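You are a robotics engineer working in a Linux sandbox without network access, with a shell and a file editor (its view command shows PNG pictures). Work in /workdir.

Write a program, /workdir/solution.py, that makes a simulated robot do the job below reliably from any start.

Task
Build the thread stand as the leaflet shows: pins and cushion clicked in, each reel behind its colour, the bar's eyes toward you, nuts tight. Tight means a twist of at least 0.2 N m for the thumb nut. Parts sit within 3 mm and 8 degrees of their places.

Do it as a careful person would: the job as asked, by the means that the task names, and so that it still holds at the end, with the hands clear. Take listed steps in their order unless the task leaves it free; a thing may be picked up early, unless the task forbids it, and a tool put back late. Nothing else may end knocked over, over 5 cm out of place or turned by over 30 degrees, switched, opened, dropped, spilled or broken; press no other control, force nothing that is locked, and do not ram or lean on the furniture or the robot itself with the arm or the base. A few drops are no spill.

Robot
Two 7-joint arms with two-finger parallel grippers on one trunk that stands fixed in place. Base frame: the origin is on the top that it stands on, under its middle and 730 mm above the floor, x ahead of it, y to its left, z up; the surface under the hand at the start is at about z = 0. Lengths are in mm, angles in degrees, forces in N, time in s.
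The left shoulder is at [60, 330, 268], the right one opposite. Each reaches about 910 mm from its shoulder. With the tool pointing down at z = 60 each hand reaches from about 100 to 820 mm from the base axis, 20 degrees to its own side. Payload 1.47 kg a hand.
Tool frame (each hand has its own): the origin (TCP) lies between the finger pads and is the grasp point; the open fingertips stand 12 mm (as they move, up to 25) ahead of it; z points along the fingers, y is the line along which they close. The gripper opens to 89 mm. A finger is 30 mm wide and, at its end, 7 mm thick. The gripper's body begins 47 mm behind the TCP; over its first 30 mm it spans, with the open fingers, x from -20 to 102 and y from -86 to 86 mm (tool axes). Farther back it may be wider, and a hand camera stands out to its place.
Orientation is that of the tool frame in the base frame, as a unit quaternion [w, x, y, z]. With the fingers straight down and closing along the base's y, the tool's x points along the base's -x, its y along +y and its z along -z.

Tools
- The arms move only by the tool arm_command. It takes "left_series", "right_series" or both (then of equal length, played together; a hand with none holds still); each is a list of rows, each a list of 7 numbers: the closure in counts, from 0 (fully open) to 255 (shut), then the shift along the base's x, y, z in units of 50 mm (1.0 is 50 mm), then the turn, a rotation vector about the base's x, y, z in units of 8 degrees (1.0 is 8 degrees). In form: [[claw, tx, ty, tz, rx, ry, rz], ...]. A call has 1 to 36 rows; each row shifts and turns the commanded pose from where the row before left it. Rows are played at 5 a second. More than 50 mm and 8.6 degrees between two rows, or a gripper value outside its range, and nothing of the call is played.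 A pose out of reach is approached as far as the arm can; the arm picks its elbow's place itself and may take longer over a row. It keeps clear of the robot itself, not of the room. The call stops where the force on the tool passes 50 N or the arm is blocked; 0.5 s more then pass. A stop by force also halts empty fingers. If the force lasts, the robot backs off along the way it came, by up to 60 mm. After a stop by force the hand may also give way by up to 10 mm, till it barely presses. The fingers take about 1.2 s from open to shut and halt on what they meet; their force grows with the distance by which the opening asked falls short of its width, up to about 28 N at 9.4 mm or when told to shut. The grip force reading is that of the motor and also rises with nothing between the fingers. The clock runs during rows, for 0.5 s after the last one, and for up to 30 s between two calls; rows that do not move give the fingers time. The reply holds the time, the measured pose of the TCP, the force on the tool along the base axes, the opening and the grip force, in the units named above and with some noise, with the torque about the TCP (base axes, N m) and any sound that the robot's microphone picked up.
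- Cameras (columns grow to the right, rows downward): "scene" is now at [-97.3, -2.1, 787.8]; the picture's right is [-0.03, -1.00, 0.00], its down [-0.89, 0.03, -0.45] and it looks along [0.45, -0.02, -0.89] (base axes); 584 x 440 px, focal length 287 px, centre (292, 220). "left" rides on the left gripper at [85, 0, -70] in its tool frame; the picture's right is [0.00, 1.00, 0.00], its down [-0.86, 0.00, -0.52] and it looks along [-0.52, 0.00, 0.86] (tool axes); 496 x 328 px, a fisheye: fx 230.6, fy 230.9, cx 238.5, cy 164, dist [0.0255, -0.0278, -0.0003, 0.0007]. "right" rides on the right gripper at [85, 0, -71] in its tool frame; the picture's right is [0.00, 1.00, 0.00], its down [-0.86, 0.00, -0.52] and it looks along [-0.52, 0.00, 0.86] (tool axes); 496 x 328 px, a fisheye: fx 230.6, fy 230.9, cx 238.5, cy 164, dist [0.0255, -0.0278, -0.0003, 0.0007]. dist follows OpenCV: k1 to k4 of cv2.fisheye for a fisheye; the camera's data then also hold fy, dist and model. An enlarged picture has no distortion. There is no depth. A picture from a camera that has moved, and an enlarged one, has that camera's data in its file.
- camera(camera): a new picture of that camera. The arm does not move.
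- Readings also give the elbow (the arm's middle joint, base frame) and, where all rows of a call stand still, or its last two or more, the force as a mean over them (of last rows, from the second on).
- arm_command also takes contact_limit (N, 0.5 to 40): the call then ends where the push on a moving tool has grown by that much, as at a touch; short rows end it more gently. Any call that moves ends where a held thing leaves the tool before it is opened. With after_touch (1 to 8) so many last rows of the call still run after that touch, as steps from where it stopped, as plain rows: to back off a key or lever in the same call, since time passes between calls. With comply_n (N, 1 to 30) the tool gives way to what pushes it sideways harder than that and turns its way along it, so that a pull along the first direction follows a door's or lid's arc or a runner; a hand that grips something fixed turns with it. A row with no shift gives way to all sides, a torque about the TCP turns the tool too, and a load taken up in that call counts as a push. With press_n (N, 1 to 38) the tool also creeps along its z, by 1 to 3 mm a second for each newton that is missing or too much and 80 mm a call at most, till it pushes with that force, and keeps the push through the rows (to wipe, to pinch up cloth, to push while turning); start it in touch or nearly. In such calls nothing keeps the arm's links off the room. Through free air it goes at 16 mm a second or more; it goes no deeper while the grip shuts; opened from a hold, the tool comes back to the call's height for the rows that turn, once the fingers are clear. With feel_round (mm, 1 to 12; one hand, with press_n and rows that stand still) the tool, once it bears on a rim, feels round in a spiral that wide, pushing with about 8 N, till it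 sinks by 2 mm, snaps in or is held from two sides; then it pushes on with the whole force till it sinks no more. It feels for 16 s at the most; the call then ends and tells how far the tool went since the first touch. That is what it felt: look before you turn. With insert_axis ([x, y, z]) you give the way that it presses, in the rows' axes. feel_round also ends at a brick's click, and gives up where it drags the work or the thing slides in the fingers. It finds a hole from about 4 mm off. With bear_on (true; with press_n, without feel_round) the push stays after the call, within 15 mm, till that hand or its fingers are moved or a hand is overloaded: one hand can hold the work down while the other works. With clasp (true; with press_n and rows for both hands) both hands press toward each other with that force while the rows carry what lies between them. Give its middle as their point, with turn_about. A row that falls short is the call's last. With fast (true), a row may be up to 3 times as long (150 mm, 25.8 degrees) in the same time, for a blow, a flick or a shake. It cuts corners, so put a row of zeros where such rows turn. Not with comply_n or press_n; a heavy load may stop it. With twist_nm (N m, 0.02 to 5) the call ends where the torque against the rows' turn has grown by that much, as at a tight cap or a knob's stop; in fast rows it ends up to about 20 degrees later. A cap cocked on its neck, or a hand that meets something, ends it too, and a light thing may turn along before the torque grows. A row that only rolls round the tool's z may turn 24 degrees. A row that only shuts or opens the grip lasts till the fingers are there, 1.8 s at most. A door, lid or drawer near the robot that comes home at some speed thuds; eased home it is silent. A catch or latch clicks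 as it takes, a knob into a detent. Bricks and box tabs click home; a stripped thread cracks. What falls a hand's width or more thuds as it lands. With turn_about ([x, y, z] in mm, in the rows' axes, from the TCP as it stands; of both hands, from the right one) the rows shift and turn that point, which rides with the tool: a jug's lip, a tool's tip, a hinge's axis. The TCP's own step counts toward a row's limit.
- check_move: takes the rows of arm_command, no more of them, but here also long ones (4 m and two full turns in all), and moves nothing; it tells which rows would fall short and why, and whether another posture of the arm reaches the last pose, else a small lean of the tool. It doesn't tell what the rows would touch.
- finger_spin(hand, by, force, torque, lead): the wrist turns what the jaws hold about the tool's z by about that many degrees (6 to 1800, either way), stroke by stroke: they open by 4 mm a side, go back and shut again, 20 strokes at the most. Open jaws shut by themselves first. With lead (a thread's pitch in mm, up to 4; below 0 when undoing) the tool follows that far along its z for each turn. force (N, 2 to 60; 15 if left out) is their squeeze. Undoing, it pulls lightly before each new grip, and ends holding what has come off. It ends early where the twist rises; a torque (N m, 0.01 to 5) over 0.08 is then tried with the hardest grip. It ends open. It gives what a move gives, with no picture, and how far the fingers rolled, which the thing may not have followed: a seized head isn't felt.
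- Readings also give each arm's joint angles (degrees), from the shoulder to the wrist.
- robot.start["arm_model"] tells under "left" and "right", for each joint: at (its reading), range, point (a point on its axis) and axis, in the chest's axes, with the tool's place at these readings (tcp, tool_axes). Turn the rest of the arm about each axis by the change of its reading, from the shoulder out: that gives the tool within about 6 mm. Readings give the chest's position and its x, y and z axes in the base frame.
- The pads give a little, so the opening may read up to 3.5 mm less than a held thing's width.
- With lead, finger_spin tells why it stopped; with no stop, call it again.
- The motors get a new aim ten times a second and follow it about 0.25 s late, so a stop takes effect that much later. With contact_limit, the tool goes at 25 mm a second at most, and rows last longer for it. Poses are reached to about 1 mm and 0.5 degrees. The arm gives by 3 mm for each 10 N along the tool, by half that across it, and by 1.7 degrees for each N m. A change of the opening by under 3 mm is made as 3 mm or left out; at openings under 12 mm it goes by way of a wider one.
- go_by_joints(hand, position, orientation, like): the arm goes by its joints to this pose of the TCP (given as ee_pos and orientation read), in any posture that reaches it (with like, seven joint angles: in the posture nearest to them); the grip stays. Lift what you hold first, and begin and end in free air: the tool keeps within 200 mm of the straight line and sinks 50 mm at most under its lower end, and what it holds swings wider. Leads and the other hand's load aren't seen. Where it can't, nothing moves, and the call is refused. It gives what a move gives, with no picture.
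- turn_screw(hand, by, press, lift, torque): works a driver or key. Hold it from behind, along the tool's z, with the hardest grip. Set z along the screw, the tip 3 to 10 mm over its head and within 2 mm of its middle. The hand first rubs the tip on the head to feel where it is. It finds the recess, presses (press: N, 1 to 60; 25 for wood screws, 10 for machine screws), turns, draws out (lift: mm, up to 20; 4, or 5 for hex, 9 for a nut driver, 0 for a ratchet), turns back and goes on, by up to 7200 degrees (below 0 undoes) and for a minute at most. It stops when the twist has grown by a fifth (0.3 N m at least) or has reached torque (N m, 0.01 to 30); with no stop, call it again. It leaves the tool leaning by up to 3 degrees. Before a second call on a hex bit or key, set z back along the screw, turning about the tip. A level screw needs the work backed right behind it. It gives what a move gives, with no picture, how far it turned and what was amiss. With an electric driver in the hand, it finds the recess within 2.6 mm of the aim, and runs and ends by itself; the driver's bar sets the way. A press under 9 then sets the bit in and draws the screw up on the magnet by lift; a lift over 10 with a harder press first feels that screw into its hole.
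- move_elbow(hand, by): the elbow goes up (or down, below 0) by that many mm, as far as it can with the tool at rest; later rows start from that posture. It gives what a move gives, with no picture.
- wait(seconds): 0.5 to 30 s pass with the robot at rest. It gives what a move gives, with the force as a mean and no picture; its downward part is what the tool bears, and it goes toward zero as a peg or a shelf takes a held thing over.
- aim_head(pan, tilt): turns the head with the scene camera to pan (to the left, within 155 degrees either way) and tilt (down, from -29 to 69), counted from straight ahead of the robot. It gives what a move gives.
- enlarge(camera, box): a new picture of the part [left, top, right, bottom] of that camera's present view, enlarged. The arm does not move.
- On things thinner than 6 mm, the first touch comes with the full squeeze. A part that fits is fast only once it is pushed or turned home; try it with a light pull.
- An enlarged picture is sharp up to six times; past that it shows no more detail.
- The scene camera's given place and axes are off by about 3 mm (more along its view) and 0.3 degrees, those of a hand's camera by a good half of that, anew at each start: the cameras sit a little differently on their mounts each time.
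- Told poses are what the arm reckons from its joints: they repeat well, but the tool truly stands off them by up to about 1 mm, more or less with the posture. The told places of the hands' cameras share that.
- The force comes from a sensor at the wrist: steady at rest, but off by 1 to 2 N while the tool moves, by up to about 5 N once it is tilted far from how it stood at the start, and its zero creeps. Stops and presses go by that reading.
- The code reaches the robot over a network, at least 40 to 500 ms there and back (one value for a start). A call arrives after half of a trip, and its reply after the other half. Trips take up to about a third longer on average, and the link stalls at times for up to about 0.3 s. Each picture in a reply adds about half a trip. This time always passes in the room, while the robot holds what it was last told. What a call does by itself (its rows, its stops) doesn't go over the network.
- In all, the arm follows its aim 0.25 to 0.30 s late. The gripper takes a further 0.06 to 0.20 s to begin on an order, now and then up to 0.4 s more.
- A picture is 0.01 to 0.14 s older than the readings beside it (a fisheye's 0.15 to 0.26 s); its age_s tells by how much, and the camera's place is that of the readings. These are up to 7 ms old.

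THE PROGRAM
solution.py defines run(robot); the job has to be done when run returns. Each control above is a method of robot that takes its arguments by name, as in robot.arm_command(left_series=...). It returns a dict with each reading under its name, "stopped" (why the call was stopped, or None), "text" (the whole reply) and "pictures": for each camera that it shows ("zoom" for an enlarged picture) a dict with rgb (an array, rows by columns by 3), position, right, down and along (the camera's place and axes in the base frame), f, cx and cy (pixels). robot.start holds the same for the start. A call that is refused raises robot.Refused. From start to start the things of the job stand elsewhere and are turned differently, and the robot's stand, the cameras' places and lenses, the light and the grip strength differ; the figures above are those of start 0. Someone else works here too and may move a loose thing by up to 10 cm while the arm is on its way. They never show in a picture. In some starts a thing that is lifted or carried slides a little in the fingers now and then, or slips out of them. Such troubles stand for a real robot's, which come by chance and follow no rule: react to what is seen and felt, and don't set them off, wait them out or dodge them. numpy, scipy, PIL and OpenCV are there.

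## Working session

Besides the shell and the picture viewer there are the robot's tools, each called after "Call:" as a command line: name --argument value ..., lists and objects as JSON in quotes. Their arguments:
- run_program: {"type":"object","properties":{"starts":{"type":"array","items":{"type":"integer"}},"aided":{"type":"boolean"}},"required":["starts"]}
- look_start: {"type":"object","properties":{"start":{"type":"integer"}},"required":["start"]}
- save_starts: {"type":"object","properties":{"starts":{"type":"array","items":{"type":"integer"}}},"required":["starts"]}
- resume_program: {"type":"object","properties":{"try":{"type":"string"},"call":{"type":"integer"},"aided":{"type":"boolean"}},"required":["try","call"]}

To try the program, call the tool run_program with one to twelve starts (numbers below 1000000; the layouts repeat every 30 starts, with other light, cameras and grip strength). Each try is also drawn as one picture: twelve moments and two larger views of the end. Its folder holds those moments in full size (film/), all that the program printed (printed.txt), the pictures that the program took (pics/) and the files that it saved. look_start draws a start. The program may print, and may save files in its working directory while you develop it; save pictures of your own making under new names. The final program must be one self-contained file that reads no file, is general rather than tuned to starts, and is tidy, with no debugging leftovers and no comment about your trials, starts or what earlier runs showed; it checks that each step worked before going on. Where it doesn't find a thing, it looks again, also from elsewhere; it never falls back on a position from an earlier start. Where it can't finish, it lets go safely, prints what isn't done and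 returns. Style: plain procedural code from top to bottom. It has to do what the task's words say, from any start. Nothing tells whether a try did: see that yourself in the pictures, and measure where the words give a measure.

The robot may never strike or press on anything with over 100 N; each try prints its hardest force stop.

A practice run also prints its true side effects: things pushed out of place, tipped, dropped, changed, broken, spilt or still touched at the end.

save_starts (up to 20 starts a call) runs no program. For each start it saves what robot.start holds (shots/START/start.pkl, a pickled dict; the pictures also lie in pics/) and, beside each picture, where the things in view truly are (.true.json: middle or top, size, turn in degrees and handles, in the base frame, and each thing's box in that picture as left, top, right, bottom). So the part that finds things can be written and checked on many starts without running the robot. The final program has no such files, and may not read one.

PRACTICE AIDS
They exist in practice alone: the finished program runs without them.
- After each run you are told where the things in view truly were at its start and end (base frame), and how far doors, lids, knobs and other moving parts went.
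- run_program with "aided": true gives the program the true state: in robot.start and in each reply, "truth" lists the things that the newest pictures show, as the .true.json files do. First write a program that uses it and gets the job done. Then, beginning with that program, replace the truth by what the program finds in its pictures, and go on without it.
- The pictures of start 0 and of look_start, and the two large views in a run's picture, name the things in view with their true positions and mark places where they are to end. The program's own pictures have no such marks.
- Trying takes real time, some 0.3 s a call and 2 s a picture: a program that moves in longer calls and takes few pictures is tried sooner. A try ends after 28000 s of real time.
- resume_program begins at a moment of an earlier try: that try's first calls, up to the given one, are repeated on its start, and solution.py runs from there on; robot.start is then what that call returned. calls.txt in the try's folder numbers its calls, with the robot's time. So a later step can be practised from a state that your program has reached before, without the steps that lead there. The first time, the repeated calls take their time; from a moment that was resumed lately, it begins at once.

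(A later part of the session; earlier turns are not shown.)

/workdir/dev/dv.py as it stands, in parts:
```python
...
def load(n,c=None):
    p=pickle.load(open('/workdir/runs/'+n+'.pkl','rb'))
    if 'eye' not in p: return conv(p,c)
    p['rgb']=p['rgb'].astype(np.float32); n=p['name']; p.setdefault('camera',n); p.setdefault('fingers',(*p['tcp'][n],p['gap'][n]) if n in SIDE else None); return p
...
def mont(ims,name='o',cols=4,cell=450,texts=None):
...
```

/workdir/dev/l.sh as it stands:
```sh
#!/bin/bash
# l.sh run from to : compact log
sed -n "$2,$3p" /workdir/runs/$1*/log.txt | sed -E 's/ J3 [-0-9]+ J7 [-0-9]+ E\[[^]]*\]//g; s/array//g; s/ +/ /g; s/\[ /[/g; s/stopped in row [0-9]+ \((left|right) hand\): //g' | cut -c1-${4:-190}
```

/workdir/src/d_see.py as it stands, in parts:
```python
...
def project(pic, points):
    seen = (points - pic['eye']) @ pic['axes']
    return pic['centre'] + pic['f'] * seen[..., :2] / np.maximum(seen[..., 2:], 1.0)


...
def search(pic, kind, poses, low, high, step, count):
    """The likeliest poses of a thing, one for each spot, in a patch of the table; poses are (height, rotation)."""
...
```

```bash
cd /workdir; for r in 019_start0 019_start16 019_start22; do echo "== $r"; grep -B6 -A1 thud runs/$r/log.txt | sed -E 's/ J3 [-0-9]+ J7 [-0-9]+ E\[[^]]*\]//g; s/array//g; s/ +/ /g; s/\[ /[/g' | cut -c1-230; done
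```

```text
== 019_start0
556 1211.8 enl table_pictures<measure_base scene p163 
557 1211.8 enl table_pictures<measure_base scene p164 
558 1211.8 enl table_pictures<measure_base scene p165 
 find_base True [243.8 -11.7 -0. ] T [(([244., -11., 64.]), -87.0, 0)]
REFUSED go_by_joints travel<bring<place_part it found no way there; nothing moved
REFUSED go_by_joints travel<put_back<place_part it found no way there; nothing moved
559 1219.0 arm set_gap<put_back<place_part | r [287.3 -54.8 205.4] d[0.2 -0.2 0.4] y-90 g30.8 F[0.6 -0.2 0.3] ['heard: thud']
560 1223.7 go_ travel<park<table_pictures | r [329.8 -364.8 230.1] d[42.7 -310.2 25.1] y-90 g30.8 F[0.1 -0.1 0.4] 
== 019_start16
 81 136.7 arm rise<travel | r [301.1 -264.8 204.9] d[-0.1 0. -0.1] y-144 g6.1 F[-0.3 0.1 -0.3] 
REFUSED go_by_joints travel<bring<place_part it found no way there; nothing moved
REFUSED go_by_joints travel<bring<place_part it found no way there; nothing moved
REFUSED go_by_joints travel<bring<place_part it found no way there; nothing moved
REFUSED go_by_joints travel<bring<place_part it found no way there; nothing moved
REFUSED go_by_joints travel<put_back<place_part it found no way there; nothing moved
 82 139.1 arm set_gap<put_back<place_part | r [301.1 -264.8 204.8] d[-0.1 0. -0.2] y-144 g16.8 F[-0.4 0.1 -0.3] ['heard: thud']
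 83 143.4 go_ travel<park<table_pictures | r [329.9 -365.2 230.3] d[28.7 -100.4 25.3] y-90 g16.8 F[-0.2 0.2 -0.3] 
--
103 184.3 arm rise<travel | r [300.1 -265.3 204.7] d[-0.3 -0.4 -0.3] y-162 g6.1 F[-0.1 -0.2 -0.3] 
REFUSED go_by_joints travel<bring<place_part it found no way there; nothing moved
REFUSED go_by_joints travel<bring<place_part it found no way there; nothing moved
REFUSED go_by_joints travel<bring<place_part it found no way there; nothing moved
REFUSED go_by_joints travel<bring<place_part it found no way there; nothing moved
REFUSED go_by_joints travel<put_back<place_part it found no way there; nothing moved
104 186.8 arm set_gap<put_back<place_part | r [300. -265.3 204.6] d[-0.4 -0.4 -0.4] y-162 g16.8 F[-0.2 -0.3 -0.3] ['heard: thud']
105 191.5 go_ travel<park<table_pictures | r [330.3 -364.5 229.4] d[29.9 -99.6 24.4] y-90 g16.8 F[-0.3 0.1 -0.4] 
== 019_start22
167 374.0 arm rise<travel | r [299.2 -265.9 205.6] d[-0. -0.4 0.6] y-180 g6.0 F[0.2 -0.1 -0.4] ['hardest press of base, trunk or arm so far: 38 N', 'stops so far: 1']
REFUSED go_by_joints travel<bring<place_part it found no way there; nothing moved
REFUSED go_by_joints travel<bring<place_part it found no way there; nothing moved
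REFUSED go_by_joints travel<bring<place_part it found no way there; nothing moved
REFUSED go_by_joints travel<bring<place_part it found no way there; nothing moved
REFUSED go_by_joints travel<put_back<place_part it found no way there; nothing moved
168 378.0 arm set_gap<put_back<place_part | r [299.1 -265.9 205.5] d[-0.1 -0.4 0.5] y-180 g16.8 F[0.4 -0.2 -0.3] ['heard: thud', 'hardest press of base, trunk or arm so far: 38 N', 'stops so far: 1']
169 382.5 go_ travel<park<table_pictures | r [330.2 -365.4 229.9] d[31. -99.9 24.9] y-90 g16.8 F[0.3 -0.1 -0.1] ['hardest press of base, trunk or arm so far: 38 N', 'stops so far: 1']
```

```bash
cd /workdir; grep -n "=== fill" runs/020_start19/log.txt | tail -3; n=$(grep -n "=== fill True thimble" runs/020_start19/log.txt | cut -d: -f1); dev/l.sh 020_start19 $n $((n+50)) 230
```

```text
556:=== fill True reel [107.5 -30.   42. ] call 399
681:=== fill True thimble [45. 42. 27.] call 479
858:=== fill False cushion [-40.  42.  27.] call 598
=== fill True thimble [45. 42. 27.] call 479
480 832.8 arm rise<travel | l [356.4 -90.8 204.9] d[-0.3 0.4 -0.1] y138 g28.0 F[0.1 0.2 0. ] 
481 835.6 go_ travel<park | l [330.2 365.1 230.1] d[-26.5 456.3 25.1] y90 g28.0 F[0. 0. 0.] 
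482 837.2 arm set_gap<pick | r [330.5 -364.8 229.9] d[0.3 0.5 0.4] y-90 g54.8 F[0.1 -0.2 0.1] 
483 840.0 go_ travel<look_closely<pick | r [370.5 -339.6 204.7] d[40.3 25.7 -24.8] y168 g54.8 F[0.2 -0.5 0.3] 
484 841.6 arm travel<look_closely | r [369.2 -338.3 97.9] d[-0.8 0.8 0.2] y168 g54.8 F[0.2 -0.3 0.2] 
485 841.6 enl look_closely<pick right p148 
 near cushion [368.3 -336.9 29.6] tilt 0.0 yaw 0.0 sc 0.85 r [0.86, 0.38] was [370. -339.1 29. ] 0.90 T (([369., -338., 30.]), 0.0, 0)
486 843.2 arm pick | r [367.7 -336.7 86.3] d[-0.6 0.2 -0. ] y168 g54.8 F[0.4 -0.6 0.2] 
487 845.7 arm pick | r [367.6 -336. 47.8] d[-0.7 0.9 0.2] y168 g54.8 F[0.1 -0.3 0.3] 
488 847.5 arm set_gap<pick | r [367.6 -336.2 47.9] d[-0.7 0.7 0.3] y168 g38.8 F[0.5 -0.3 0.8] 
489 849.1 arm pick | r [367.6 -336.1 61.6] d[-0.7 0.8 -0. ] y168 g38.8 F[0.2 -0.3 0.1] 
 pick True cushion
490 851.0 arm rise<travel | r [367.3 -336.1 205.3] d[-1. 0.8 0.3] y168 g38.8 F[0.2 -0.1 -0.1] 
491 853.2 go_ travel<bring<place_part | r [361.1 -4.2 205.2] d[-7.2 332.7 0.2] y-150 g38.8 F[0.2 -0.3 0.3] 
492 855.0 arm travel<bring | r [360.9 -5.5 83.8] d[-0.2 -0.7 -0.1] y-150 g38.8 F[0.2 -0.5 0.1] 
493 855.0 enl measure_base<bring right p149 
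 base_in base [317.3 -41.9 1.3] tilt 0.0 yaw -92.8 sc 0.71 T [(([317., -43., 64.]), -93.0, 0)]
494 855.0 enl measure_held right p150 
 held True cushion off [0.1 -0.6 18.9] tilt 0.2 lean 0.1 sc 0.55 Toff [1.7 -0.7 17.8] Ttilt 0
495 857.8 arm bring<place_part | r [360.8 -4.9 61.9] d[-0.6 -0.3 -0.3] y-150 g38.8 F[0.3 -0.3 -0.1] 
496 859.0 arm settle<bring<place_part | r [362.4 -5. 62. ] d[1. -0.4 -0.2] y-150 g38.8 F[-0.1 -0.3 -0.1] 
497 860.2 arm settle<bring<place_part | r [361.2 -3.8 62.2] d[-0.2 0.8 -0. ] y-150 g38.8 F[0.2 -0.4 0.2] 
498 861.4 arm insert | r [361.5 -3.7 55.6] d[0.1 0.9 11.4] y-150 g38.8 F[0.3 -0.3 0.8] touch 
499 872.7 arm feel_in<insert<place_part | r [365.3 -1.2 40.4] d[3.8 2.5 -15.2] y-150 g38.5 F[-0.7 -1.1 1.1] it sank and bears again, or is held from two sides ['the right tool went since the first touch: [3.8, 2.6, -15.1]']
500 872.7 enl measure_held right p151 
 held True cushion off [-1.5 -0.6 11.2] tilt 16.9 lean -1.1 sc 0.54 Toff [0.8 0.1 7.4] Ttilt 20
 insert True cushion short 2.2 click False
501 874.8 arm set_gap<finish_seat<place_part | r [365.3 -1.2 40.4] d[0. 0. 0.] y-150 g55.2 F[0. -0.5 0.5] 
502 876.2 arm rise<finish_seat | r [365. -1.4 93.6] d[-0.3 -0.2 -0.1] y-150 g55.2 F[0.3 -0.2 0.1] 
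503 877.4 arm press_home<finish_seat | r [361.1 -4.1 88.9] d[-0.1 -0.1 -0.1] y-150 g55.2 F[0.1 -0.3 0.3] 
504 879.4 arm set_gap<press_home<finish_seat<place_part | r [361.2 -4.1 88.9] d[-0. -0.1 -0.1] y-150 g0.0 F[0.2 -0.1 0.3] 
505 880.8 arm press_home<finish_seat | r [362. -3.3 78. ] d[0.8 0.7 5. ] y-150 g0.0 F[-0.1 -0.5 1.5] touch 
506 883.0 arm press_home<finish_seat<place_part | r [364. -1.1 77.5] d[2. 2.2 -0.5] y-150 g0.0 F[-6.7 -7.3 31.4] 
507 884.2 arm press_home<finish_seat | r [359. -6.3 79.3] d[-2.2 -2.3 -15.7] y-150 g0.0 F[0.4 -0.2 0.2] 
508 886.2 arm set_gap<press_home<finish_seat<place_part | r [359.2 -7.1 79. ] d[0.2 -0.8 -0.3] y-150 g54.8 F[0.4 -0.3 0.3] 
509 888.0 arm rise<travel | r [358.5 -6.5 205.2] d[-0.5 -0.2 0.2] y-150 g54.8 F[0.3 -0.4 0.1] 
510 891.0 go_ travel<park<table_pictures | r [330.1 -364.8 230.2] d[-28.9 -358.5 25.2] y-90 g54.8 F[0.1 -0.1 0.2] 
511 891.0 enl table_pictures<survey scene p152 
512 891.0 enl table_pictures<survey scene p153 
513 891.0 enl table_pictures<survey scene p154 
 find_base True [316.8 -43.1 -0. ] T [(([317., -43., 64.]), -93.0, 0)]
514 891.0 enl survey left p155 
515 891.0 enl survey right p156 
 S bar [355. -266.1 20. ] tilt 0.0 yaw -0.1 sc 0.77 r [0.27, 0.46]
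 S cushion [368.8 -1. 29. ] tilt 0.0 yaw 0.0 sc 0.76 s [0.71, 0.19]
 S nut [465.1 -315.3 14. ] tilt 0.0 yaw 0.0 sc 0.92 r [0.29, 1.04]
 S nut [465.1 -362.2 14. ] tilt 0.0 yaw 0.0 sc 0.91 r [0.28, 1.03]
516 906.2 arm set_gap<pick | r [330.2 -364.8 230.1] d[0.1 0. -0.1] y-90 g54.8 F[0.2 -0.3 0.2] 
517 910.2 go_ travel<look_closely<pick | r [369.6 -0.4 205. ] d[39.5 364.4 -25.2] y156 g54.8 F[0.5 -0.3 0.2] 
518 911.8 arm travel<look_closely | r [367.9 -1.5 97.8] d[-0.9 -0.5 0.1] y156 g54.8 F[0.2 -0.2 0.3] 
```

```bash
cd /workdir; cat > dev/ins.py <<'E'
import re,sys,glob,numpy as np
for d in sorted(sum([glob.glob('/workdir/runs/'+p) for p in sys.argv[1:]],[])):
    L=open(d+'/log.txt').read().split('\n'); print(d[-12:])
    for i,l in enumerate(L):
        if l.startswith('    held'): held=l
        if ' arm insert |' in l:
            g=lambda s,k: np.array(re.search(k+r'\[([^\]]*)\]',s).group(1).split(),float)
            p=g(l,r'\| [lr] '); dd=g(l,' d'); yaw=float(re.search(r' y(-?\d+)',l).group(1)); F=g(l,' F')
            s=f"  {held.split()[2]:8s} yaw {yaw:5.0f} touch {dd[2]-3:5.1f} F {F}"
            if 'feel_in' in L[i+1]:
                m=g(L[i+1],' d'); c,sn=np.cos(np.radians(yaw)),np.sin(np.radians(yaw))
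                t=float(L[i+1].split()[1])-float(l.split()[1])
                s+=f" went x {-(m[0]*c+m[1]*sn):5.1f} y {-m[0]*sn+m[1]*c:5.1f} z {m[2]:5.1f} t {t:4.1f}"
            k=next(x for x in L[i:] if x.startswith('    insert'))
            print(s,k.split()[1],k.split()[-1])
E
python dev/ins.py '020*'
```

```text
s/020_start0
  pin      yaw   -24 touch  11.9 F [-0.2  0.3  1.8] went x   0.8 y  -0.9 z -11.1 t  9.0 True True
  pin      yaw   168 touch  12.6 F [ 0.3 -0.3  0.1] went x   1.4 y  -0.7 z -11.0 t  4.4 True True
  pin      yaw   162 touch   9.6 F [-0.5  0.3 -0.1] went x  -0.5 y  -0.5 z -10.0 t  4.7 True True
  pin      yaw  -174 touch  11.7 F [ 0.9 -0.6  0.3] went x   2.5 y  -0.3 z -10.9 t  4.8 True True
  pin      yaw   -84 touch   9.4 F [-1.2 -1.3  0.8] went x  -0.5 y  -0.4 z -10.9 t  3.5 True True
  pin      yaw  -120 touch  10.2 F [ 0.  -0.2 -0.2] went x   0.6 y   0.1 z -12.2 t  3.8 True True
  reel     yaw   144 touch   0.1 F [-0.1  0.4  1.3] True False
  reel     yaw   126 touch   0.4 F [-0.9  0.3  1.1] True False
  reel     yaw   114 touch   0.5 F [-0.5 -0.1  0.6] True False
  reel     yaw   114 touch   0.9 F [-0.6  0.3  1.2] True False
  reel     yaw   120 touch   0.7 F [-0.2  0.   1.3] True False
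  reel     yaw   126 touch   0.9 F [-0.1  0.1  1.2] True False
  thimble  yaw  -138 touch   0.1 F [ 0.4 -0.6  0.5] True False
  cushion  yaw  -144 touch  10.0 F [ 1.1 -0.2  1.3] went x  -2.2 y  -0.2 z -13.2 t  5.4 True True
  bar      yaw    93 touch  24.4 F [ 1.2 -0.8  0. ] went x   1.2 y  -0.9 z -21.4 t  7.4 True False
/020_start12
/020_start16
  pin      yaw   120 touch  10.7 F [-0.3 -0.3 -0.3] went x  -0.1 y  -0.5 z -10.3 t  3.3 True True
  pin      yaw  -108 touch  19.5 F [-0.3 -0.2  0.2] went x   0.2 y  -3.4 z  -4.7 t 17.3 False False
  pin      yaw  -108 touch  11.3 F [-0.3  0.5  1. ] went x   8.7 y  -1.9 z -34.9 t 19.5 True False
  pin      yaw     0 touch  18.4 F [-0.4 -0.1  0.3] went x  -2.9 y   0.4 z -10.2 t  6.2 False False
  pin      yaw    -6 touch  16.7 F [ 0.  -0.1  0.7] went x  -2.3 y   0.5 z  -0.9 t 17.2 False False
  pin      yaw   138 touch  11.2 F [-0.1  0.1  0.1] went x  -3.9 y   2.0 z  -8.3 t  7.4 True False
/020_start19
  pin      yaw   114 touch   8.9 F [0.7 1.7 0.2] went x  -0.4 y  -0.3 z  -9.9 t  3.3 True True
  pin      yaw   150 touch   8.2 F [0.6 0.  0.4] went x   0.0 y  -0.4 z  -9.4 t  3.3 True True
  pin      yaw  -132 touch   9.1 F [0.2 0.  0.6] went x   0.3 y   0.0 z -10.4 t  3.3 True True
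  pin      yaw   138 touch  10.3 F [0.1 0.  0.1] went x  -0.1 y  -1.1 z -12.1 t  5.1 True True
  pin      yaw  -138 touch  10.5 F [-0.1  0.4  0.3] went x   1.1 y  -0.2 z -11.7 t  3.5 True True
  pin      yaw    96 touch   8.3 F [ 0.1 -0.2  0.3] went x  -2.0 y  -0.4 z -11.5 t  6.2 True True
  reel     yaw   138 touch  -0.8 F [0.1 0.2 0.8] True False
  reel     yaw   138 touch  -0.4 F [0.  0.2 0.7] True False
  reel     yaw    72 touch   0.1 F [0.1 0.1 1. ] True False
  reel     yaw   126 touch   0.2 F [0.1 0.2 0.8] True False
  reel     yaw   108 touch   0.5 F [0.2 0.  0.7] True False
  reel     yaw   126 touch   1.0 F [0.  0.  0.8] True False
  thimble  yaw   138 touch   0.6 F [-0.1  0.2  0.6] True False
  cushion  yaw  -150 touch   8.4 F [ 0.3 -0.3  0.8] went x   4.5 y  -0.3 z -15.2 t 11.3 True False
  cushion  yaw  -150 touch   3.7 F [ 0.5 -0.3  0.1] went x   1.6 y  -0.1 z -12.5 t  5.5 True False
/020_start22
  pin      yaw  -114 touch   8.9 F [-0.1  0.2 -0.4] went x   0.7 y   0.0 z -11.6 t  3.6 True True
  pin      yaw   -54 touch   9.6 F [ 0.2 -0.3  0.2] went x   0.8 y   0.4 z -25.3 t  5.3 True True
  pin      yaw  -132 touch   9.0 F [ 0.2 -0.1  0. ] went x   0.8 y  -0.6 z -12.0 t  4.1 True True
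  pin      yaw  -138 touch   9.7 F [-0.3  0.2  0.2] went x   0.4 y  -0.3 z -11.7 t  3.9 True True
  pin      yaw  -138 touch  10.6 F [ 0.2  0.  -0.5] went x  -0.7 y  -0.7 z -13.4 t  5.2 True True
  pin      yaw  -126 touch   9.5 F [ 0.  -0.3  0.2] went x   0.3 y  -0.2 z -11.7 t  4.1 True True
  reel     yaw   144 touch  -0.5 F [-0.2  0.   0.4] True False
  reel     yaw   138 touch  -0.5 F [-0.3  0.3  0.4] True False
  reel     yaw   138 touch  -0.2 F [-0.1 -0.1  0.6] True False
  reel     yaw   126 touch   0.1 F [-0.1  0.1  0.2] True False
  reel     yaw   114 touch   0.1 F [-0.1  0.   0.1] True False
  reel     yaw   126 touch   0.9 F [-0.3  0.3  0.2] True False
  thimble  yaw  -150 touch  -0.4 F [-0.1 -0.2  0.7] True False
  cushion  yaw  -150 touch   9.9 F [ 0.1 -0.1  0.1] went x  -2.0 y   0.3 z -15.4 t  7.9 True True
  bar      yaw    87 touch   0.5 F [-0.1 -0.3  1.7] True False
  nut      yaw  -180 touch   5.2 F [-0.2  0.3  0.6] True False
  nut      yaw  -156 touch   8.7 F [ 0.  -0.4 -0.3] went x   1.8 y  -0.5 z  -5.2 t  5.5 True False
/020_start24
  pin      yaw   114 touch   9.7 F [-0.6 -0.9  0.6] went x   0.1 y   0.2 z -10.0 t  3.3 True True
  pin      yaw   156 touch   9.7 F [ 0.1 -0.7  0.1] went x   0.1 y  -0.1 z  -9.9 t  3.9 True True
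  pin      yaw   144 touch   9.8 F [ 0.2 -0.7 -0.1] went x  -0.0 y  -0.2 z -11.6 t  3.2 True True
  pin      yaw  -132 touch  10.0 F [-1.2 -1.7  0.7] went x  -0.1 y  -0.0 z -11.3 t  3.6 True True
  pin      yaw  -132 touch  10.0 F [ 0.4 -0.6  0.1] went x   0.8 y   0.0 z -12.2 t  4.3 True True
  pin      yaw  -120 touch   9.6 F [ 0.2 -0.8  0.1] went x  -0.1 y  -0.0 z -10.6 t  3.3 True True
  reel     yaw   132 touch  -0.4 F [-0.3  0.6  0.7] True False
  reel     yaw   126 touch  -0.3 F [0.  0.5 0.7] True False
  reel     yaw   126 touch   0.3 F [-0.5  0.5  0.5] True False
  reel     yaw   126 touch   0.5 F [-0.4  0.6  0.5] True False
  reel     yaw   114 touch   1.0 F [-0.2  0.6  0.3] True False
  reel     yaw    60 touch   0.5 F [-0.4  0.6  0.7] True False
/020_start28
  pin      yaw  -108 touch  10.3 F [ 0.3  0.2 -0.2] went x   0.6 y  -0.1 z -12.9 t  3.4 True True
  pin      yaw   174 touch  10.0 F [-0.3 -0.8  0.1] went x   0.1 y   0.1 z -11.2 t  3.4 True True
  pin      yaw  -132 touch   9.1 F [-0.1 -0.6  1. ] went x   0.6 y  -0.1 z -10.9 t  3.4 True True
  pin      yaw  -132 touch  10.6 F [-0.2 -0.8  1. ] went x  -0.3 y   0.9 z -12.6 t  7.7 True True
  pin      yaw  -132 touch  10.4 F [ 0.1 -0.4  0.2] went x   0.4 y   0.9 z -12.4 t  3.6 True True
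  pin      yaw  -120 touch   9.1 F [ 0.2 -1.5  1. ] went x   0.4 y   0.1 z -11.2 t  3.2 True True
  reel     yaw   156 touch   0.2 F [-0.6 -0.2  0.4] True False
  reel     yaw   162 touch   0.1 F [-0.2 -0.2  1. ] True False
  reel     yaw   150 touch   0.3 F [-0.6 -0.4  0.2] True False
  reel     yaw   150 touch   0.2 F [-0.5 -0.1  0.3] True False
  reel     yaw   120 touch   0.7 F [-0.4 -0.2  0.8] True False
  reel     yaw   132 touch   0.1 F [-0.3 -0.2  0.1] True False
  thimble  yaw  -138 touch  -0.5 F [-0.1  0.5  1.8] True False
  cushion  yaw  -144 touch   9.9 F [-0.3  0.   0.6] went x   0.1 y  -0.0 z -14.3 t  3.7 True True
  bar      yaw    93 touch  10.8 F [-0.3 -0.1  1.4] True False
s/020_start7
```

```bash
cd /workdir; n=$(grep -n "=== fill True reel" runs/020_start24/log.txt | tail -1 | cut -d: -f1); dev/l.sh 020_start24 $n $((n+130)) 200 | grep -v "table_pictures\|enl survey\| S \(bar\|nut\|cushion\)\|rise<\|find_base" | head -70
```

```text
=== fill True reel [107.5 -30. 42. ] call 429
430 814.4 arm set_gap<pick | l [262.3 -177.3 111. ] d[0.1 -0.5 0.3] y60 g28.1 F[-0.2 0.2 -0.3] 
432 819.2 go_ travel<look_closely<pick | l [422.3 498.9 205.2] d[160.1 675.7 0.2] y158 g28.1 F[-0.5 0.3 0. ] 
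433 821.8 arm travel<look_closely | l [421. 500.8 63.8] d[-0.6 0.8 -0.4] y158 g28.1 F[-0.4 0.3 0. ] 
434 821.8 enl look_closely<pick left p139 
 near thimble [393.9 511.7 15.6] tilt 90.0 yaw 163.4 sc 0.20 l [-0.03, -0.09] was [411.8 504. 13. ] 0.71 T (([364., -432., 9.]), 1.0, 90)
 pick False thimble
442 826.6 enl find_parts<survey left p145 
 near thimble [387.8 504.8 14. ] tilt 0.0 yaw 0.0 sc 0.26 l [0.05, 0.1] was [387.7 505. 14. ] 0.54 T (([364., -432., 9.]), 1.0, 90)
443 826.6 enl find_parts<survey right p146 
 near thimble [238.6 -182.3 14. ] tilt 0.0 yaw 0.0 sc 0.00 r [0.0, 0.0] was [238.6 -182.3 14. ] 0.53 T (([364., -432., 9.]), 1.0, 90)
444 826.6 enl find_parts<survey scene p147 
 near thimble [284.3 -57.5 14. ] tilt 0.0 yaw 0.0 sc 0.39 s [0.29, 0.39] was [284.2 -57.4 14. ] 0.51 T (([364., -432., 9.]), 1.0, 90)
445 826.6 enl find_parts<survey scene p148 
 near thimble [287.4 -150. 14. ] tilt 0.0 yaw 0.0 sc 0.31 s [0.28, 0.53] was [287.7 -149.5 14. ] 0.50 T (([364., -432., 9.]), 1.0, 90)
446 826.6 enl find_parts<survey scene p149 
 near thimble [452.3 509.5 14. ] tilt 0.0 yaw 0.0 sc 0.30 s [-0.02, -0.07] was [452.2 509.5 14. ] 0.49 T (([364., -432., 9.]), 1.0, 90)
447 826.6 enl find_parts<survey right p150 
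 near thimble [371.5 -509. 14. ] tilt 0.0 yaw 0.0 sc 0.26 r [0.05, 0.04] was [371.9 -511.6 14. ] 0.48 T (([364., -432., 9.]), 1.0, 90)
448 826.6 enl find_parts<survey right p151 
 near thimble [368.9 -507.8 13. ] tilt 90.0 yaw 12.9 sc 0.70 r [0.05, 0.03] was [368.7 -507.7 13. ] 0.69 T (([364., -432., 9.]), 1.0, 90)
 S thimble [368.9 -507.8 13. ] tilt 90.0 yaw 12.9 sc 0.70 r [0.05, 0.03]
449 866.4 arm set_gap<pick | r [330.1 -364.8 229.9] d[0. -0.1 -0.1] y-90 g28.1 F[0.3 0. 0.3] 
450 868.4 go_ travel<look_closely<pick | r [379.3 -505.5 205.2] d[49.2 -140.8 -24.8] y-167 g28.1 F[0.6 -0.2 0.6] 
451 870.2 arm travel<look_closely | r [378.8 -505.4 63.7] d[-0.4 0.1 -0.5] y-167 g28.1 F[0.8 -0.1 0.4] 
452 870.2 enl look_closely<pick right p152 
 near thimble [348.6 -523.5 13.1] tilt 90.0 yaw 11.4 sc 0.09 r [0.19, 0.74] was [368.9 -507.8 13. ] 0.70 T (([364., -432., 9.]), 1.0, 90)
 pick False thimble
460 874.7 enl find_parts<survey right p158 
 near thimble [238.8 -182.4 14. ] tilt 0.0 yaw 0.0 sc 0.00 r [0.0, 0.0] was [238.8 -182.4 14. ] 0.52 T (([364., -432., 9.]), 1.0, 90)
461 874.7 enl find_parts<survey scene p159 
 near thimble [452.7 509.7 14. ] tilt 0.0 yaw 0.0 sc 0.31 s [-0.02, -0.07] was [451.9 508.9 14. ] 0.51 T (([364., -432., 9.]), 1.0, 90)
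462 874.7 enl find_parts<survey scene p160 
 near thimble [284.4 -57.6 14. ] tilt 0.0 yaw 0.0 sc 0.38 s [0.28, 0.39] was [284.2 -57.5 14. ] 0.51 T (([364., -432., 9.]), 1.0, 90)
463 874.7 enl find_parts<survey scene p161 
 near thimble [287.4 -150. 14. ] tilt 0.0 yaw 0.0 sc 0.30 s [0.29, 0.52] was [287.7 -149.6 14. ] 0.50 T (([364., -432., 9.]), 1.0, 90)
464 874.7 enl find_parts<survey scene p162 
 near thimble [286. -103.7 14. ] tilt 0.0 yaw 0.0 sc 0.34 s [0.31, 0.44] was [286.6 -103.1 14. ] 0.50 T (([364., -432., 9.]), 1.0, 90)
465 874.7 enl find_parts<survey left p163 
 near thimble [389.8 511.6 14. ] tilt 0.0 yaw 0.0 sc 0.24 l [0.05, 0.08] was [387.9 505.9 14. ] 0.49 T (([364., -432., 9.]), 1.0, 90)
466 874.7 enl find_parts<survey scene p164 
 near thimble [240.9 -273.4 13. ] tilt 90.0 yaw 2.6 sc 0.39 s [0.3, 0.51] was [240.9 -273. 13. ] 0.65 T (([364., -432., 9.]), 1.0, 90)
467 874.7 enl find_parts<survey scene p165 
 near thimble [364. -429.4 13. ] tilt 90.0 yaw -89.0 sc 0.61 s [0.1, 0.26] was [363.5 -429.6 13. ] 0.65 T (([364., -432., 9.]), 1.0, 90)
 S thimble [364. -429.4 13. ] tilt 90.0 yaw -89.0 sc 0.61 s [0.1, 0.26]
468 914.8 arm set_gap<pick | r [329.8 -364.8 229.8] d[0.1 -0.2 0. ] y-90 g28.1 F[0.1 -0.1 0.1] 
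469 918.5 go_ travel<look_closely<pick | r [364.7 -440.1 205.5] d[35. -75.5 -24.3] y91 g28.1 F[0.3 0. -0.2] 
470 920.3 arm travel<look_closely | r [364. -439.3 63.5] d[-0.2 0.6 -0.7] y91 g28.1 F[0.1 0. 0. ] 
471 920.3 enl look_closely<pick right p166 
 near thimble [374.2 -410.4 12.8] tilt 90.0 yaw -96.8 sc 0.19 r [0.24, 0.39] was [364. -429.4 13. ] 0.61 T (([458., -433., 9.]), -65.0, 90)
 pick False thimble
479 926.8 enl find_parts<survey right p172 
 near thimble [238.7 -182.4 14. ] tilt 0.0 yaw 0.0 sc 0.00 r [0.0, 0.0] was [238.7 -182.4 14. ] 0.52 T (([458., -433., 9.]), -65.0, 90)
480 926.8 enl find_parts<survey left p173 
 near thimble [388.4 507.1 14. ] tilt 0.0 yaw 0.0 sc 0.23 l [0.03, 0.1] was [387.6 504.5 14. ] 0.51 T (([458., -433., 9.]), -65.0, 90)
481 926.8 enl find_parts<survey scene p174 
 near thimble [284.4 -57.5 14. ] tilt 0.0 yaw 0.0 sc 0.37 s [0.28, 0.39] was [284.2 -57.4 14. ] 0.51 T (([458., -433., 9.]), -65.0, 90)
482 926.8 enl find_parts<survey scene p175 
 near thimble [287.1 -150. 14. ] tilt 0.0 yaw 0.0 sc 0.30 s [0.29, 0.52] was [287.6 -149.5 14. ] 0.50 T (([458., -433., 9.]), -65.0, 90)
483 926.8 enl find_parts<survey scene p176 
 near thimble [452.7 509.7 14. ] tilt 0.0 yaw 0.0 sc 0.30 s [-0.01, -0.06] was [452.5 509.7 14. ] 0.50 T (([458., -433., 9.]), -65.0, 90)
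484 926.8 enl find_parts<survey right p177 
 near thimble [269. -514.2 14. ] tilt 0.0 yaw 0.0 sc 0.21 r [0.05, 0.05] was [268.7 -514.8 14. ] 0.49 T (([458., -433., 9.]), -65.0, 90)
485 926.8 enl find_parts<survey scene p178 
 near thimble [241. -273.4 13. ] tilt 90.0 yaw 2.4 sc 0.42 s [0.3, 0.52] was [240.8 -273. 13. ] 0.66 T (([458., -433., 9.]), -65.0, 90)
486 926.8 enl find_parts<survey scene p179 
 near thimble [451.9 509.1 13. ] tilt 90.0 yaw -137.6 sc 0.38 s [-0.02, -0.06] was [452.9 510.2 13. ] 0.59 T (([458., -433., 9.]), -65.0, 90)
487 926.8 enl find_parts<survey scene p180 
 near thimble [215.8 470.5 13. ] tilt 90.0 yaw 90.6 sc 0.39 s [0.36, 0.3] was [215.7 470. 13. ] 0.55 T (([458., -433., 9.]), -65.0, 90)
488 926.8 enl find_parts<survey scene p181 
```

```bash
cd /workdir; grep -n "pick False" runs/020_start28/log.txt | head; n=$(grep -n "pick False" runs/020_start28/log.txt | head -1 | cut -d: -f1); dev/l.sh 020_start28 $((n-8)) $((n+130)) 200 | grep -v "table_pictures\|enl survey\| S \(bar\|nut\|cushion\|thimble\)\|rise<\|find_base\|set_gap" | head -48
```

```text
425:    pick False reel
479:    pick False reel
503:    pick False reel
527:    pick False reel
551:    pick False reel
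575:    pick False reel
 sits True reel [346. 84.1 42.5] tilt 0.0 yaw -86.2 sc 0.86 d [0.3 -0.2 -0.2] T (([346., 84., 43.]), -36.0, 1)
=== fill True reel [21.5 -30. 42. ] call 306
309 521.3 go_ travel<look_closely<pick | l [436.4 386.5 204.6] d[90.6 302.2 -0.4] y-162 g42.8 F[-0.2 -0.5 0.1] 
310 523.7 arm travel<look_closely | l [436.8 388.9 100.5] d[0.5 1. 0.8] y-162 g42.8 F[-0.3 -0.4 0. ] 
311 523.7 enl look_closely<pick left p073 
 near reel [433.9 406. 27.9] tilt 0.0 yaw 0.0 sc 0.14 l [0.33, 0.53] was [436.3 387.9 29. ] 0.79 T (([375., 387., 30.]), 0.0, 0)
 pick False reel
319 528.9 enl find_parts<survey scene p079 
 near bar [405.5 -116.5 20. ] tilt 0.0 yaw 0.2 sc 0.69 s [0.38, 0.65] was [405.3 -116.4 20. ] 0.56 T (([405., -121., 20.]), 0.0, 0)
320 528.9 enl find_parts<survey right p080 
 near thimble [375.4 -290.7 14. ] tilt 0.0 yaw 0.0 sc 0.75 r [0.08, 0.17] was [375.5 -290.5 14. ] 0.70 T (([375., -291., 11.]), -98.0, 0)
 S reel [346.5 220.1 29. ] tilt 0.0 yaw 0.0 sc 0.85 s [0.85, 0.46]
 S reel [392.8 341.3 29. ] tilt 0.0 yaw 0.0 sc 0.81 s [-0.25, -0.43]
322 554.6 go_ travel<look_closely<pick | l [393.2 341.2 204.9] d[62.6 -23.9 -24.9] y-168 g42.8 F[-0.5 -0.6 0.1] 
323 556.2 arm travel<look_closely | l [392.7 341.5 99.7] d[-0.1 0.2 0. ] y-168 g42.8 F[-0.4 -0.4 -0.3] 
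324 556.2 enl look_closely<pick left p081 
 near reel [390.7 339.5 29.8] tilt 0.0 yaw 0.0 sc 0.86 l [-0.04, -0.27] was [392.8 341.3 29. ] 0.81 T (([391., 340., 30.]), -13.0, 0)
325 558.1 arm pick | l [390.9 339.3 88.8] d[0.2 -0.2 0.3] y-168 g42.8 F[-0.4 -0.9 -0.5] 
326 559.4 arm settle<pick | l [390.8 339.7 88.6] d[0.1 0.2 0.1] y-168 g42.8 F[-0.7 -0.7 -0.2] 
327 562.0 arm pick | l [390.6 339.8 49.5] d[-0.1 0.3 -0.3] y-168 g42.8 F[-0.6 -0.4 -0.4] 
329 565.4 arm pick | l [391.1 339.8 63.7] d[0.4 0.3 -0.1] y-168 g26.9 F[-0.6 -0.5 -0.4] 
 pick True reel
331 569.2 go_ travel<bring<place_part | l [348.3 41.1 205. ] d[-42.4 -298.4 0. ] y120 g26.9 F[-0.3 -0.9 -0.9] 
332 570.6 arm travel<bring | l [349.5 43.8 150.9] d[0.8 1.5 0.2] y120 g26.9 F[-0.7 -0.7 -0.1] 
333 570.6 enl measure_base<bring left p082 
 base_in base [373.8 108.1 -0. ] tilt 0.0 yaw -86.1 sc 0.66 T [(([374., 108., 64.]), -86.0, 0)]
334 570.6 enl measure_held left p083 
 held True reel off [-0.2 0.1 19.8] tilt -0.2 lean 0.1 sc 0.89 Toff [0. -0.5 19.9] Ttilt 0
335 573.5 arm bring<place_part | l [349. 43. 126.7] d[0.5 1.5 -0.1] y120 g26.9 F[-0.6 -0.6 -0.4] 
336 574.7 arm settle<bring<place_part | l [349.1 42.3 126.6] d[0.6 0.8 -0.2] y120 g26.9 F[-0.3 -0.9 -0.3] 
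337 576.0 arm settle<bring<place_part | l [348.2 40.8 127.5] d[-0.3 -0.7 0.7] y120 g26.9 F[-0.5 -0.6 -0.5] 
338 579.6 arm insert | l [347.9 40.9 62.5] d[-0.6 -0.6 3.7] y120 g26.9 F[-0.4 -0.2 0.8] touch 
 insert True reel short 0.7 click False
341 582.7 enl sits left p084 
 sits True reel [348.3 40.5 43.1] tilt 0.0 yaw -86.1 sc 0.91 d [0.1 -1.2 1.1] T (([348., 41., 43.]), -82.0, 0)
=== fill True reel [64.5 -30. 42. ] call 341
344 587.4 go_ travel<look_closely<pick | l [346.8 220.1 204.6] d[-1.1 179.2 -0.4] y144 g42.8 F[-0.1 -0.4 -0.1] 
345 589.1 arm travel<look_closely | l [346.3 220.4 100. ] d[-0.2 0.3 0.3] y144 g42.8 F[0. -0.7 -0.4] 
346 589.1 enl look_closely<pick left p085 
 near reel [335.2 216.3 36.8] tilt 0.0 yaw 0.0 sc 0.34 l [0.96, 0.62] was [346.5 220.1 29. ] 0.85 T (([337., 215., 43.]), 17.0, 3)
 pick False reel
354 594.0 enl find_parts<survey scene p091 
 near bar [405.5 -116.5 20. ] tilt 0.0 yaw 0.2 sc 0.69 s [0.38, 0.64] was [405.3 -116.4 20. ] 0.55 T (([405., -121., 20.]), 0.0, 0)
355 594.0 enl find_parts<survey right p092 
 near thimble [375.5 -290.8 14. ] tilt 0.0 yaw 0.0 sc 0.77 r [0.08, 0.18] was [375.4 -290.5 14. ] 0.70 T (([375., -291., 11.]), -98.0, 0)
 S reel [357.7 42.2 29. ] tilt 0.0 yaw 0.0 sc 0.85 s [-0.21, -0.56]
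357 618.5 go_ travel<look_closely<pick | l [357.9 42.6 204.9] d[27.9 -322.3 -25. ] y90 g42.8 F[-0.1 0.1 -0.1] 
358 620.9 arm travel<look_closely | l [357.6 41.7 99.9] d[-0.1 -0.5 0.2] y90 g42.8 F[0.1 0. -0.2] 
```

```bash
cd /workdir; n=503; dev/l.sh 020_start28 $((n-4)) $((n+110)) 200 | grep -v "table_pictures\|enl survey\| S \(bar\|nut\|cushion\|thimble\)\|rise<\|find_base\|set_gap\|near bar\|near thim\|enl \|travel<" | head -30; cat > dev/t31.py <<'E'
exec(open('/workdir/dev/dv.py').read())
ims=[];tx=[]
for n in sys.argv[1:]:
    p=load(n); ims.append(p['rgb'][:,:,::-1].astype(np.uint8)); tx.append(n)
mont(ims,cols=int(__import__('os').environ.get('C',3)),cell=int(__import__('os').environ.get('W',520)),texts=tx)
E
python dev/t31.py 020_start24/p134 020_start24/p143 020_start24/p144 020_start24/p165 020_start28/p074 020_start28/p087; grep -n "enl survey\|table_pictures<survey" runs/020_start24/log.txt | awk '{print $NF}' | tr '\n' ' '
```

```text
 near reel [348.8 47.9 32.3] tilt 0.0 yaw 0.0 sc 0.37 l [-0.12, -0.39] was [357.7 42.2 29. ] 0.85 T (([348., 41., 43.]), -82.0, 0)
 pick False reel
 S reel [349.1 176.6 29. ] tilt 0.0 yaw 0.0 sc 0.81 s [0.58, 0.9]
 near reel [333.5 172.2 30.5] tilt 0.0 yaw 0.0 sc 0.32 l [0.65, 1.15] was [349.1 176.6 29. ] 0.81 T (([340., 173., 43.]), -34.0, 2)
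 pick False reel
 S reel [351.6 132.9 29. ] tilt 0.0 yaw 0.0 sc 0.80 s [0.18, 1.02]
 near reel [339.9 129.1 38.2] tilt 0.0 yaw 0.0 sc 0.38 l [0.28, 1.2] was [351.6 132.9 29. ] 0.80 T (([342., 130., 43.]), -8.0, 2)
 pick False reel
 S reel [355.7 86.7 29. ] tilt 0.0 yaw 0.0 sc 0.79 s [0.0, 0.0]
 near reel [345.7 84. 34.9] tilt 0.0 yaw 0.0 sc 0.35 l [-0.29, 0.39] was [355.7 86.7 29. ] 0.79 T (([346., 84., 43.]), -36.0, 0)
 pick False reel
 S reel [376.6 388. 29. ] tilt 0.0 yaw 0.0 sc 0.79 s [0.05, 0.1]
 near reel [374.8 386.3 30. ] tilt 0.0 yaw 0.0 sc 0.80 l [0.27, 0.44] was [376.6 388. 29. ] 0.79 T (([375., 387., 30.]), -1.0, 0)
412 750.1 arm pick | l [374.8 385.5 88.5] d[-0. -0.8 -0.2] y-162 g42.8 F[-0.2 -0.6 -0.7] 
413 751.4 arm settle<pick | l [374.8 386.6 88.5] d[-0. 0.3 -0.2] y-162 g42.8 F[-0.3 -0.6 -0.6] 
414 754.0 arm pick | l [374.8 386.8 49.8] d[-0. 0.5 -0.2] y-162 g42.8 F[-0.3 -0.3 -0.2] 
416 757.4 arm pick | l [374.8 386.7 64.1] d[-0. 0.4 0.1] y-162 g26.9 F[0. -0.2 -0.9] 
 pick True reel
 base_in base [373.4 108.3 -0. ] tilt 0.0 yaw -86.1 sc 0.76 T [(([374., 108., 64.]), -86.0, 0)]
 held True reel off [-1.3 0.4 20.7] tilt -0.3 lean 0.2 sc 0.82 Toff [-1. -0.3 20.2] Ttilt 0
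422 766.0 arm bring<place_part | l [351.5 -1.9 128. ] d[-0.4 -0.1 0.3] y132 g26.9 F[0. -0.2 -0.5] 
423 767.3 arm settle<bring<place_part | l [351.7 -2. 127.9] d[-0.2 -0.2 0.2] y132 g26.9 F[0.1 -0.5 -0.8] 
p018 p019 p020 p021 p022 p070 p071 p072 p073 p074 p094 p095 p096 p097 p098 p140 p141 p142 p143 p144 p153 p154 p155 p156 p157 p167 p168 p169 p170 p171 p184 p185 p186 p187 p188 p201 p202 p203 p204 p205 p216 p217 p218 p219 p220 p231 p232 p233 p234 p235 
```

View /workdir/pics/o.png

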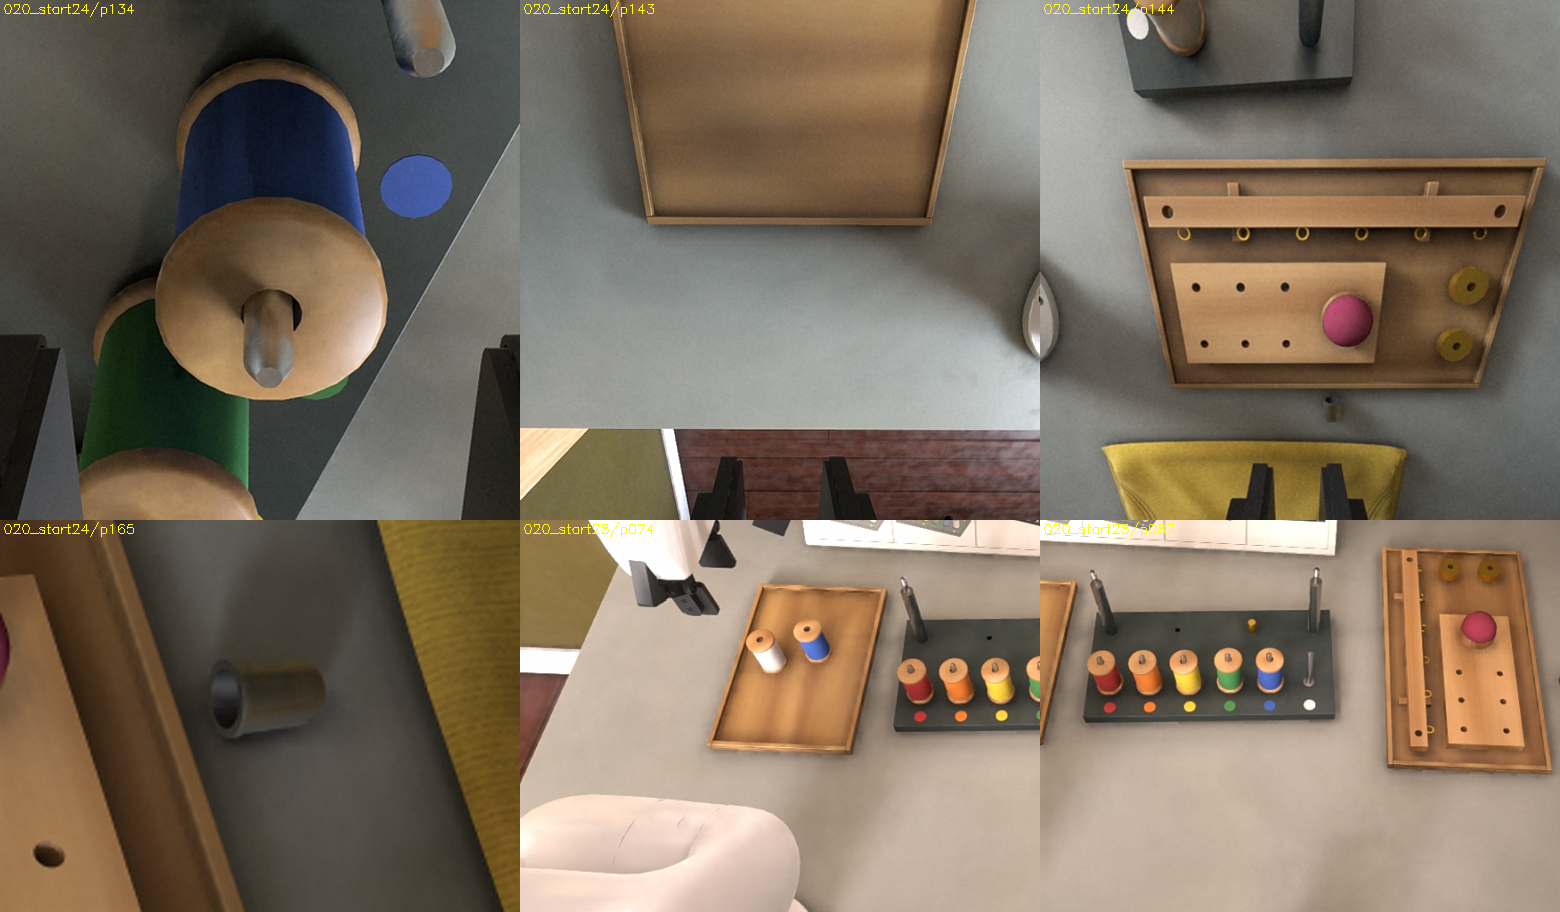

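```bash
cd /workdir; for r in $(ls runs | cut -c1-3 | sort -u); do echo "$r: $(ls -d runs/${r}_* | sed 's/.*start//' | tr '\n' ' ') pk $(ls runs/${r}_*/*.pkl 2>/dev/null | wc -l) $(ls runs/${r}_* | grep pkl | head -3 | tr '\n' ' ')"; done; ls dev
```

```text
002: 1  pk 0 
004: 0  pk 15 base.pkl l0.pkl l1.pkl 
005: 0  pk 24 b0.pkl b1.pkl b2.pkl 
006: 0  pk 2 l0.pkl r0.pkl 
007: 16  pk 9 p0.pkl p1.pkl p2.pkl 
008: 16  pk 0 
009: 16  pk 30 c0.pkl c1.pkl c2.pkl 
010: 16 18 5  pk 93 l0.pkl l1.pkl l2.pkl 
011: 16  pk 30 b0.pkl b1.pkl b2.pkl 
012: 1 12 17 19 22 24 7 9  pk 40 s0.pkl truth.pkl z0.pkl 
013: 7  pk 4 s0.pkl s1.pkl s2.pkl 
014: 11 15 22 24 28 7  pk 0 
015: 7  pk 3 p000.pkl p001.pkl p002.pkl 
016: 15  pk 42 p000.pkl p001.pkl p002.pkl 
017: 0  pk 133 p000.pkl p001.pkl p002.pkl 
018: 0 16  pk 70 p000.pkl p001.pkl p002.pkl 
019: 0 16 22 28  pk 676 p000.pkl p001.pkl p002.pkl 
020: 0 12 16 19 22 24 28 7  pk 1432 p000.pkl p001.pkl p002.pkl 
arm.py
arm2.py
cal.pkl
cal0.pkl
dv.py
e1.py
e10.py
e2.py
e3.py
e4.py
e5.py
e6.py
e7.py
e8.py
e9.py
ed.py
ins.py
l.sh
lib0.py
m1.py
m2.py
m3.py
m4.py
mk.sh
mont.py
s.sh
shapes.py
t30.py
t31.py
trace.py
tune.py
vt.py
wrap.py
x1.py
```

```bash
cd /workdir; cat > dev/t32.py <<'E'
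exec(open('/workdir/dev/dv.py').read())
p=load('020_start22/p033'); 
import re
def held_pics(pat,kind):
    out=[]
    for d in sorted(glob.glob('/workdir/runs/'+pat)):
        L=open(d+'/log.txt').read().split('\n')
        for i,l in enumerate(L):
            if l.startswith('    held') and l.split()[2]==kind: out.append(d.split('/')[-1]+'/'+L[i-1].split()[4])
    return out
if __name__=='__main__':
    P=held_pics('020*','pin'); print(len(P))
    ims=[]
    for n in [P[i] for i in (0,7,40,45,56,57)]:
        p=load(n); tcp,R,g=p['fingers']; im=np.clip(255*(p['rgb'][:,:,::-1]/255)**0.55,0,255).astype(np.uint8).copy()
        for x in (15,-15,0):
          for z in range(-40,30,5):
            u=project(p,tcp+R@[x,g/2,z]); cv2.circle(im,tuple(int(v) for v in u),2,(0,0,255) if x==15 else (0,255,0) if x==0 else (255,0,0),-1)
            if z%20==0: cv2.putText(im,str(z),(int(u[0])+5,int(u[1])+4),0,0.4,(0,0,255) if x==15 else (0,255,0) if x==0 else (255,0,0),1)
        w=im.shape[1]; ims.append(im[:,w//2-w//6:w//2+w//6]); print(n,im.shape,p['f'])
    h=min(i.shape[0] for i in ims); cv2.imwrite('/workdir/pics/o.png',np.hstack([i[:h] for i in ims]))
E
python dev/t32.py
```

```text
77Traceback (most recent call last):
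  File "/workdir/dev/t32.py", line 15, in <module>
    p=load(n); tcp,R,g=p['fingers']; im=np.clip(255*(p['rgb'][:,:,::-1]/255)**0.55,0,255).astype(np.uint8).copy()
  File "<string>", line 9, in load
FileNotFoundError: [Errno 2] No such file or directory: '/workdir/runs/020_start0/right.pkl'
```

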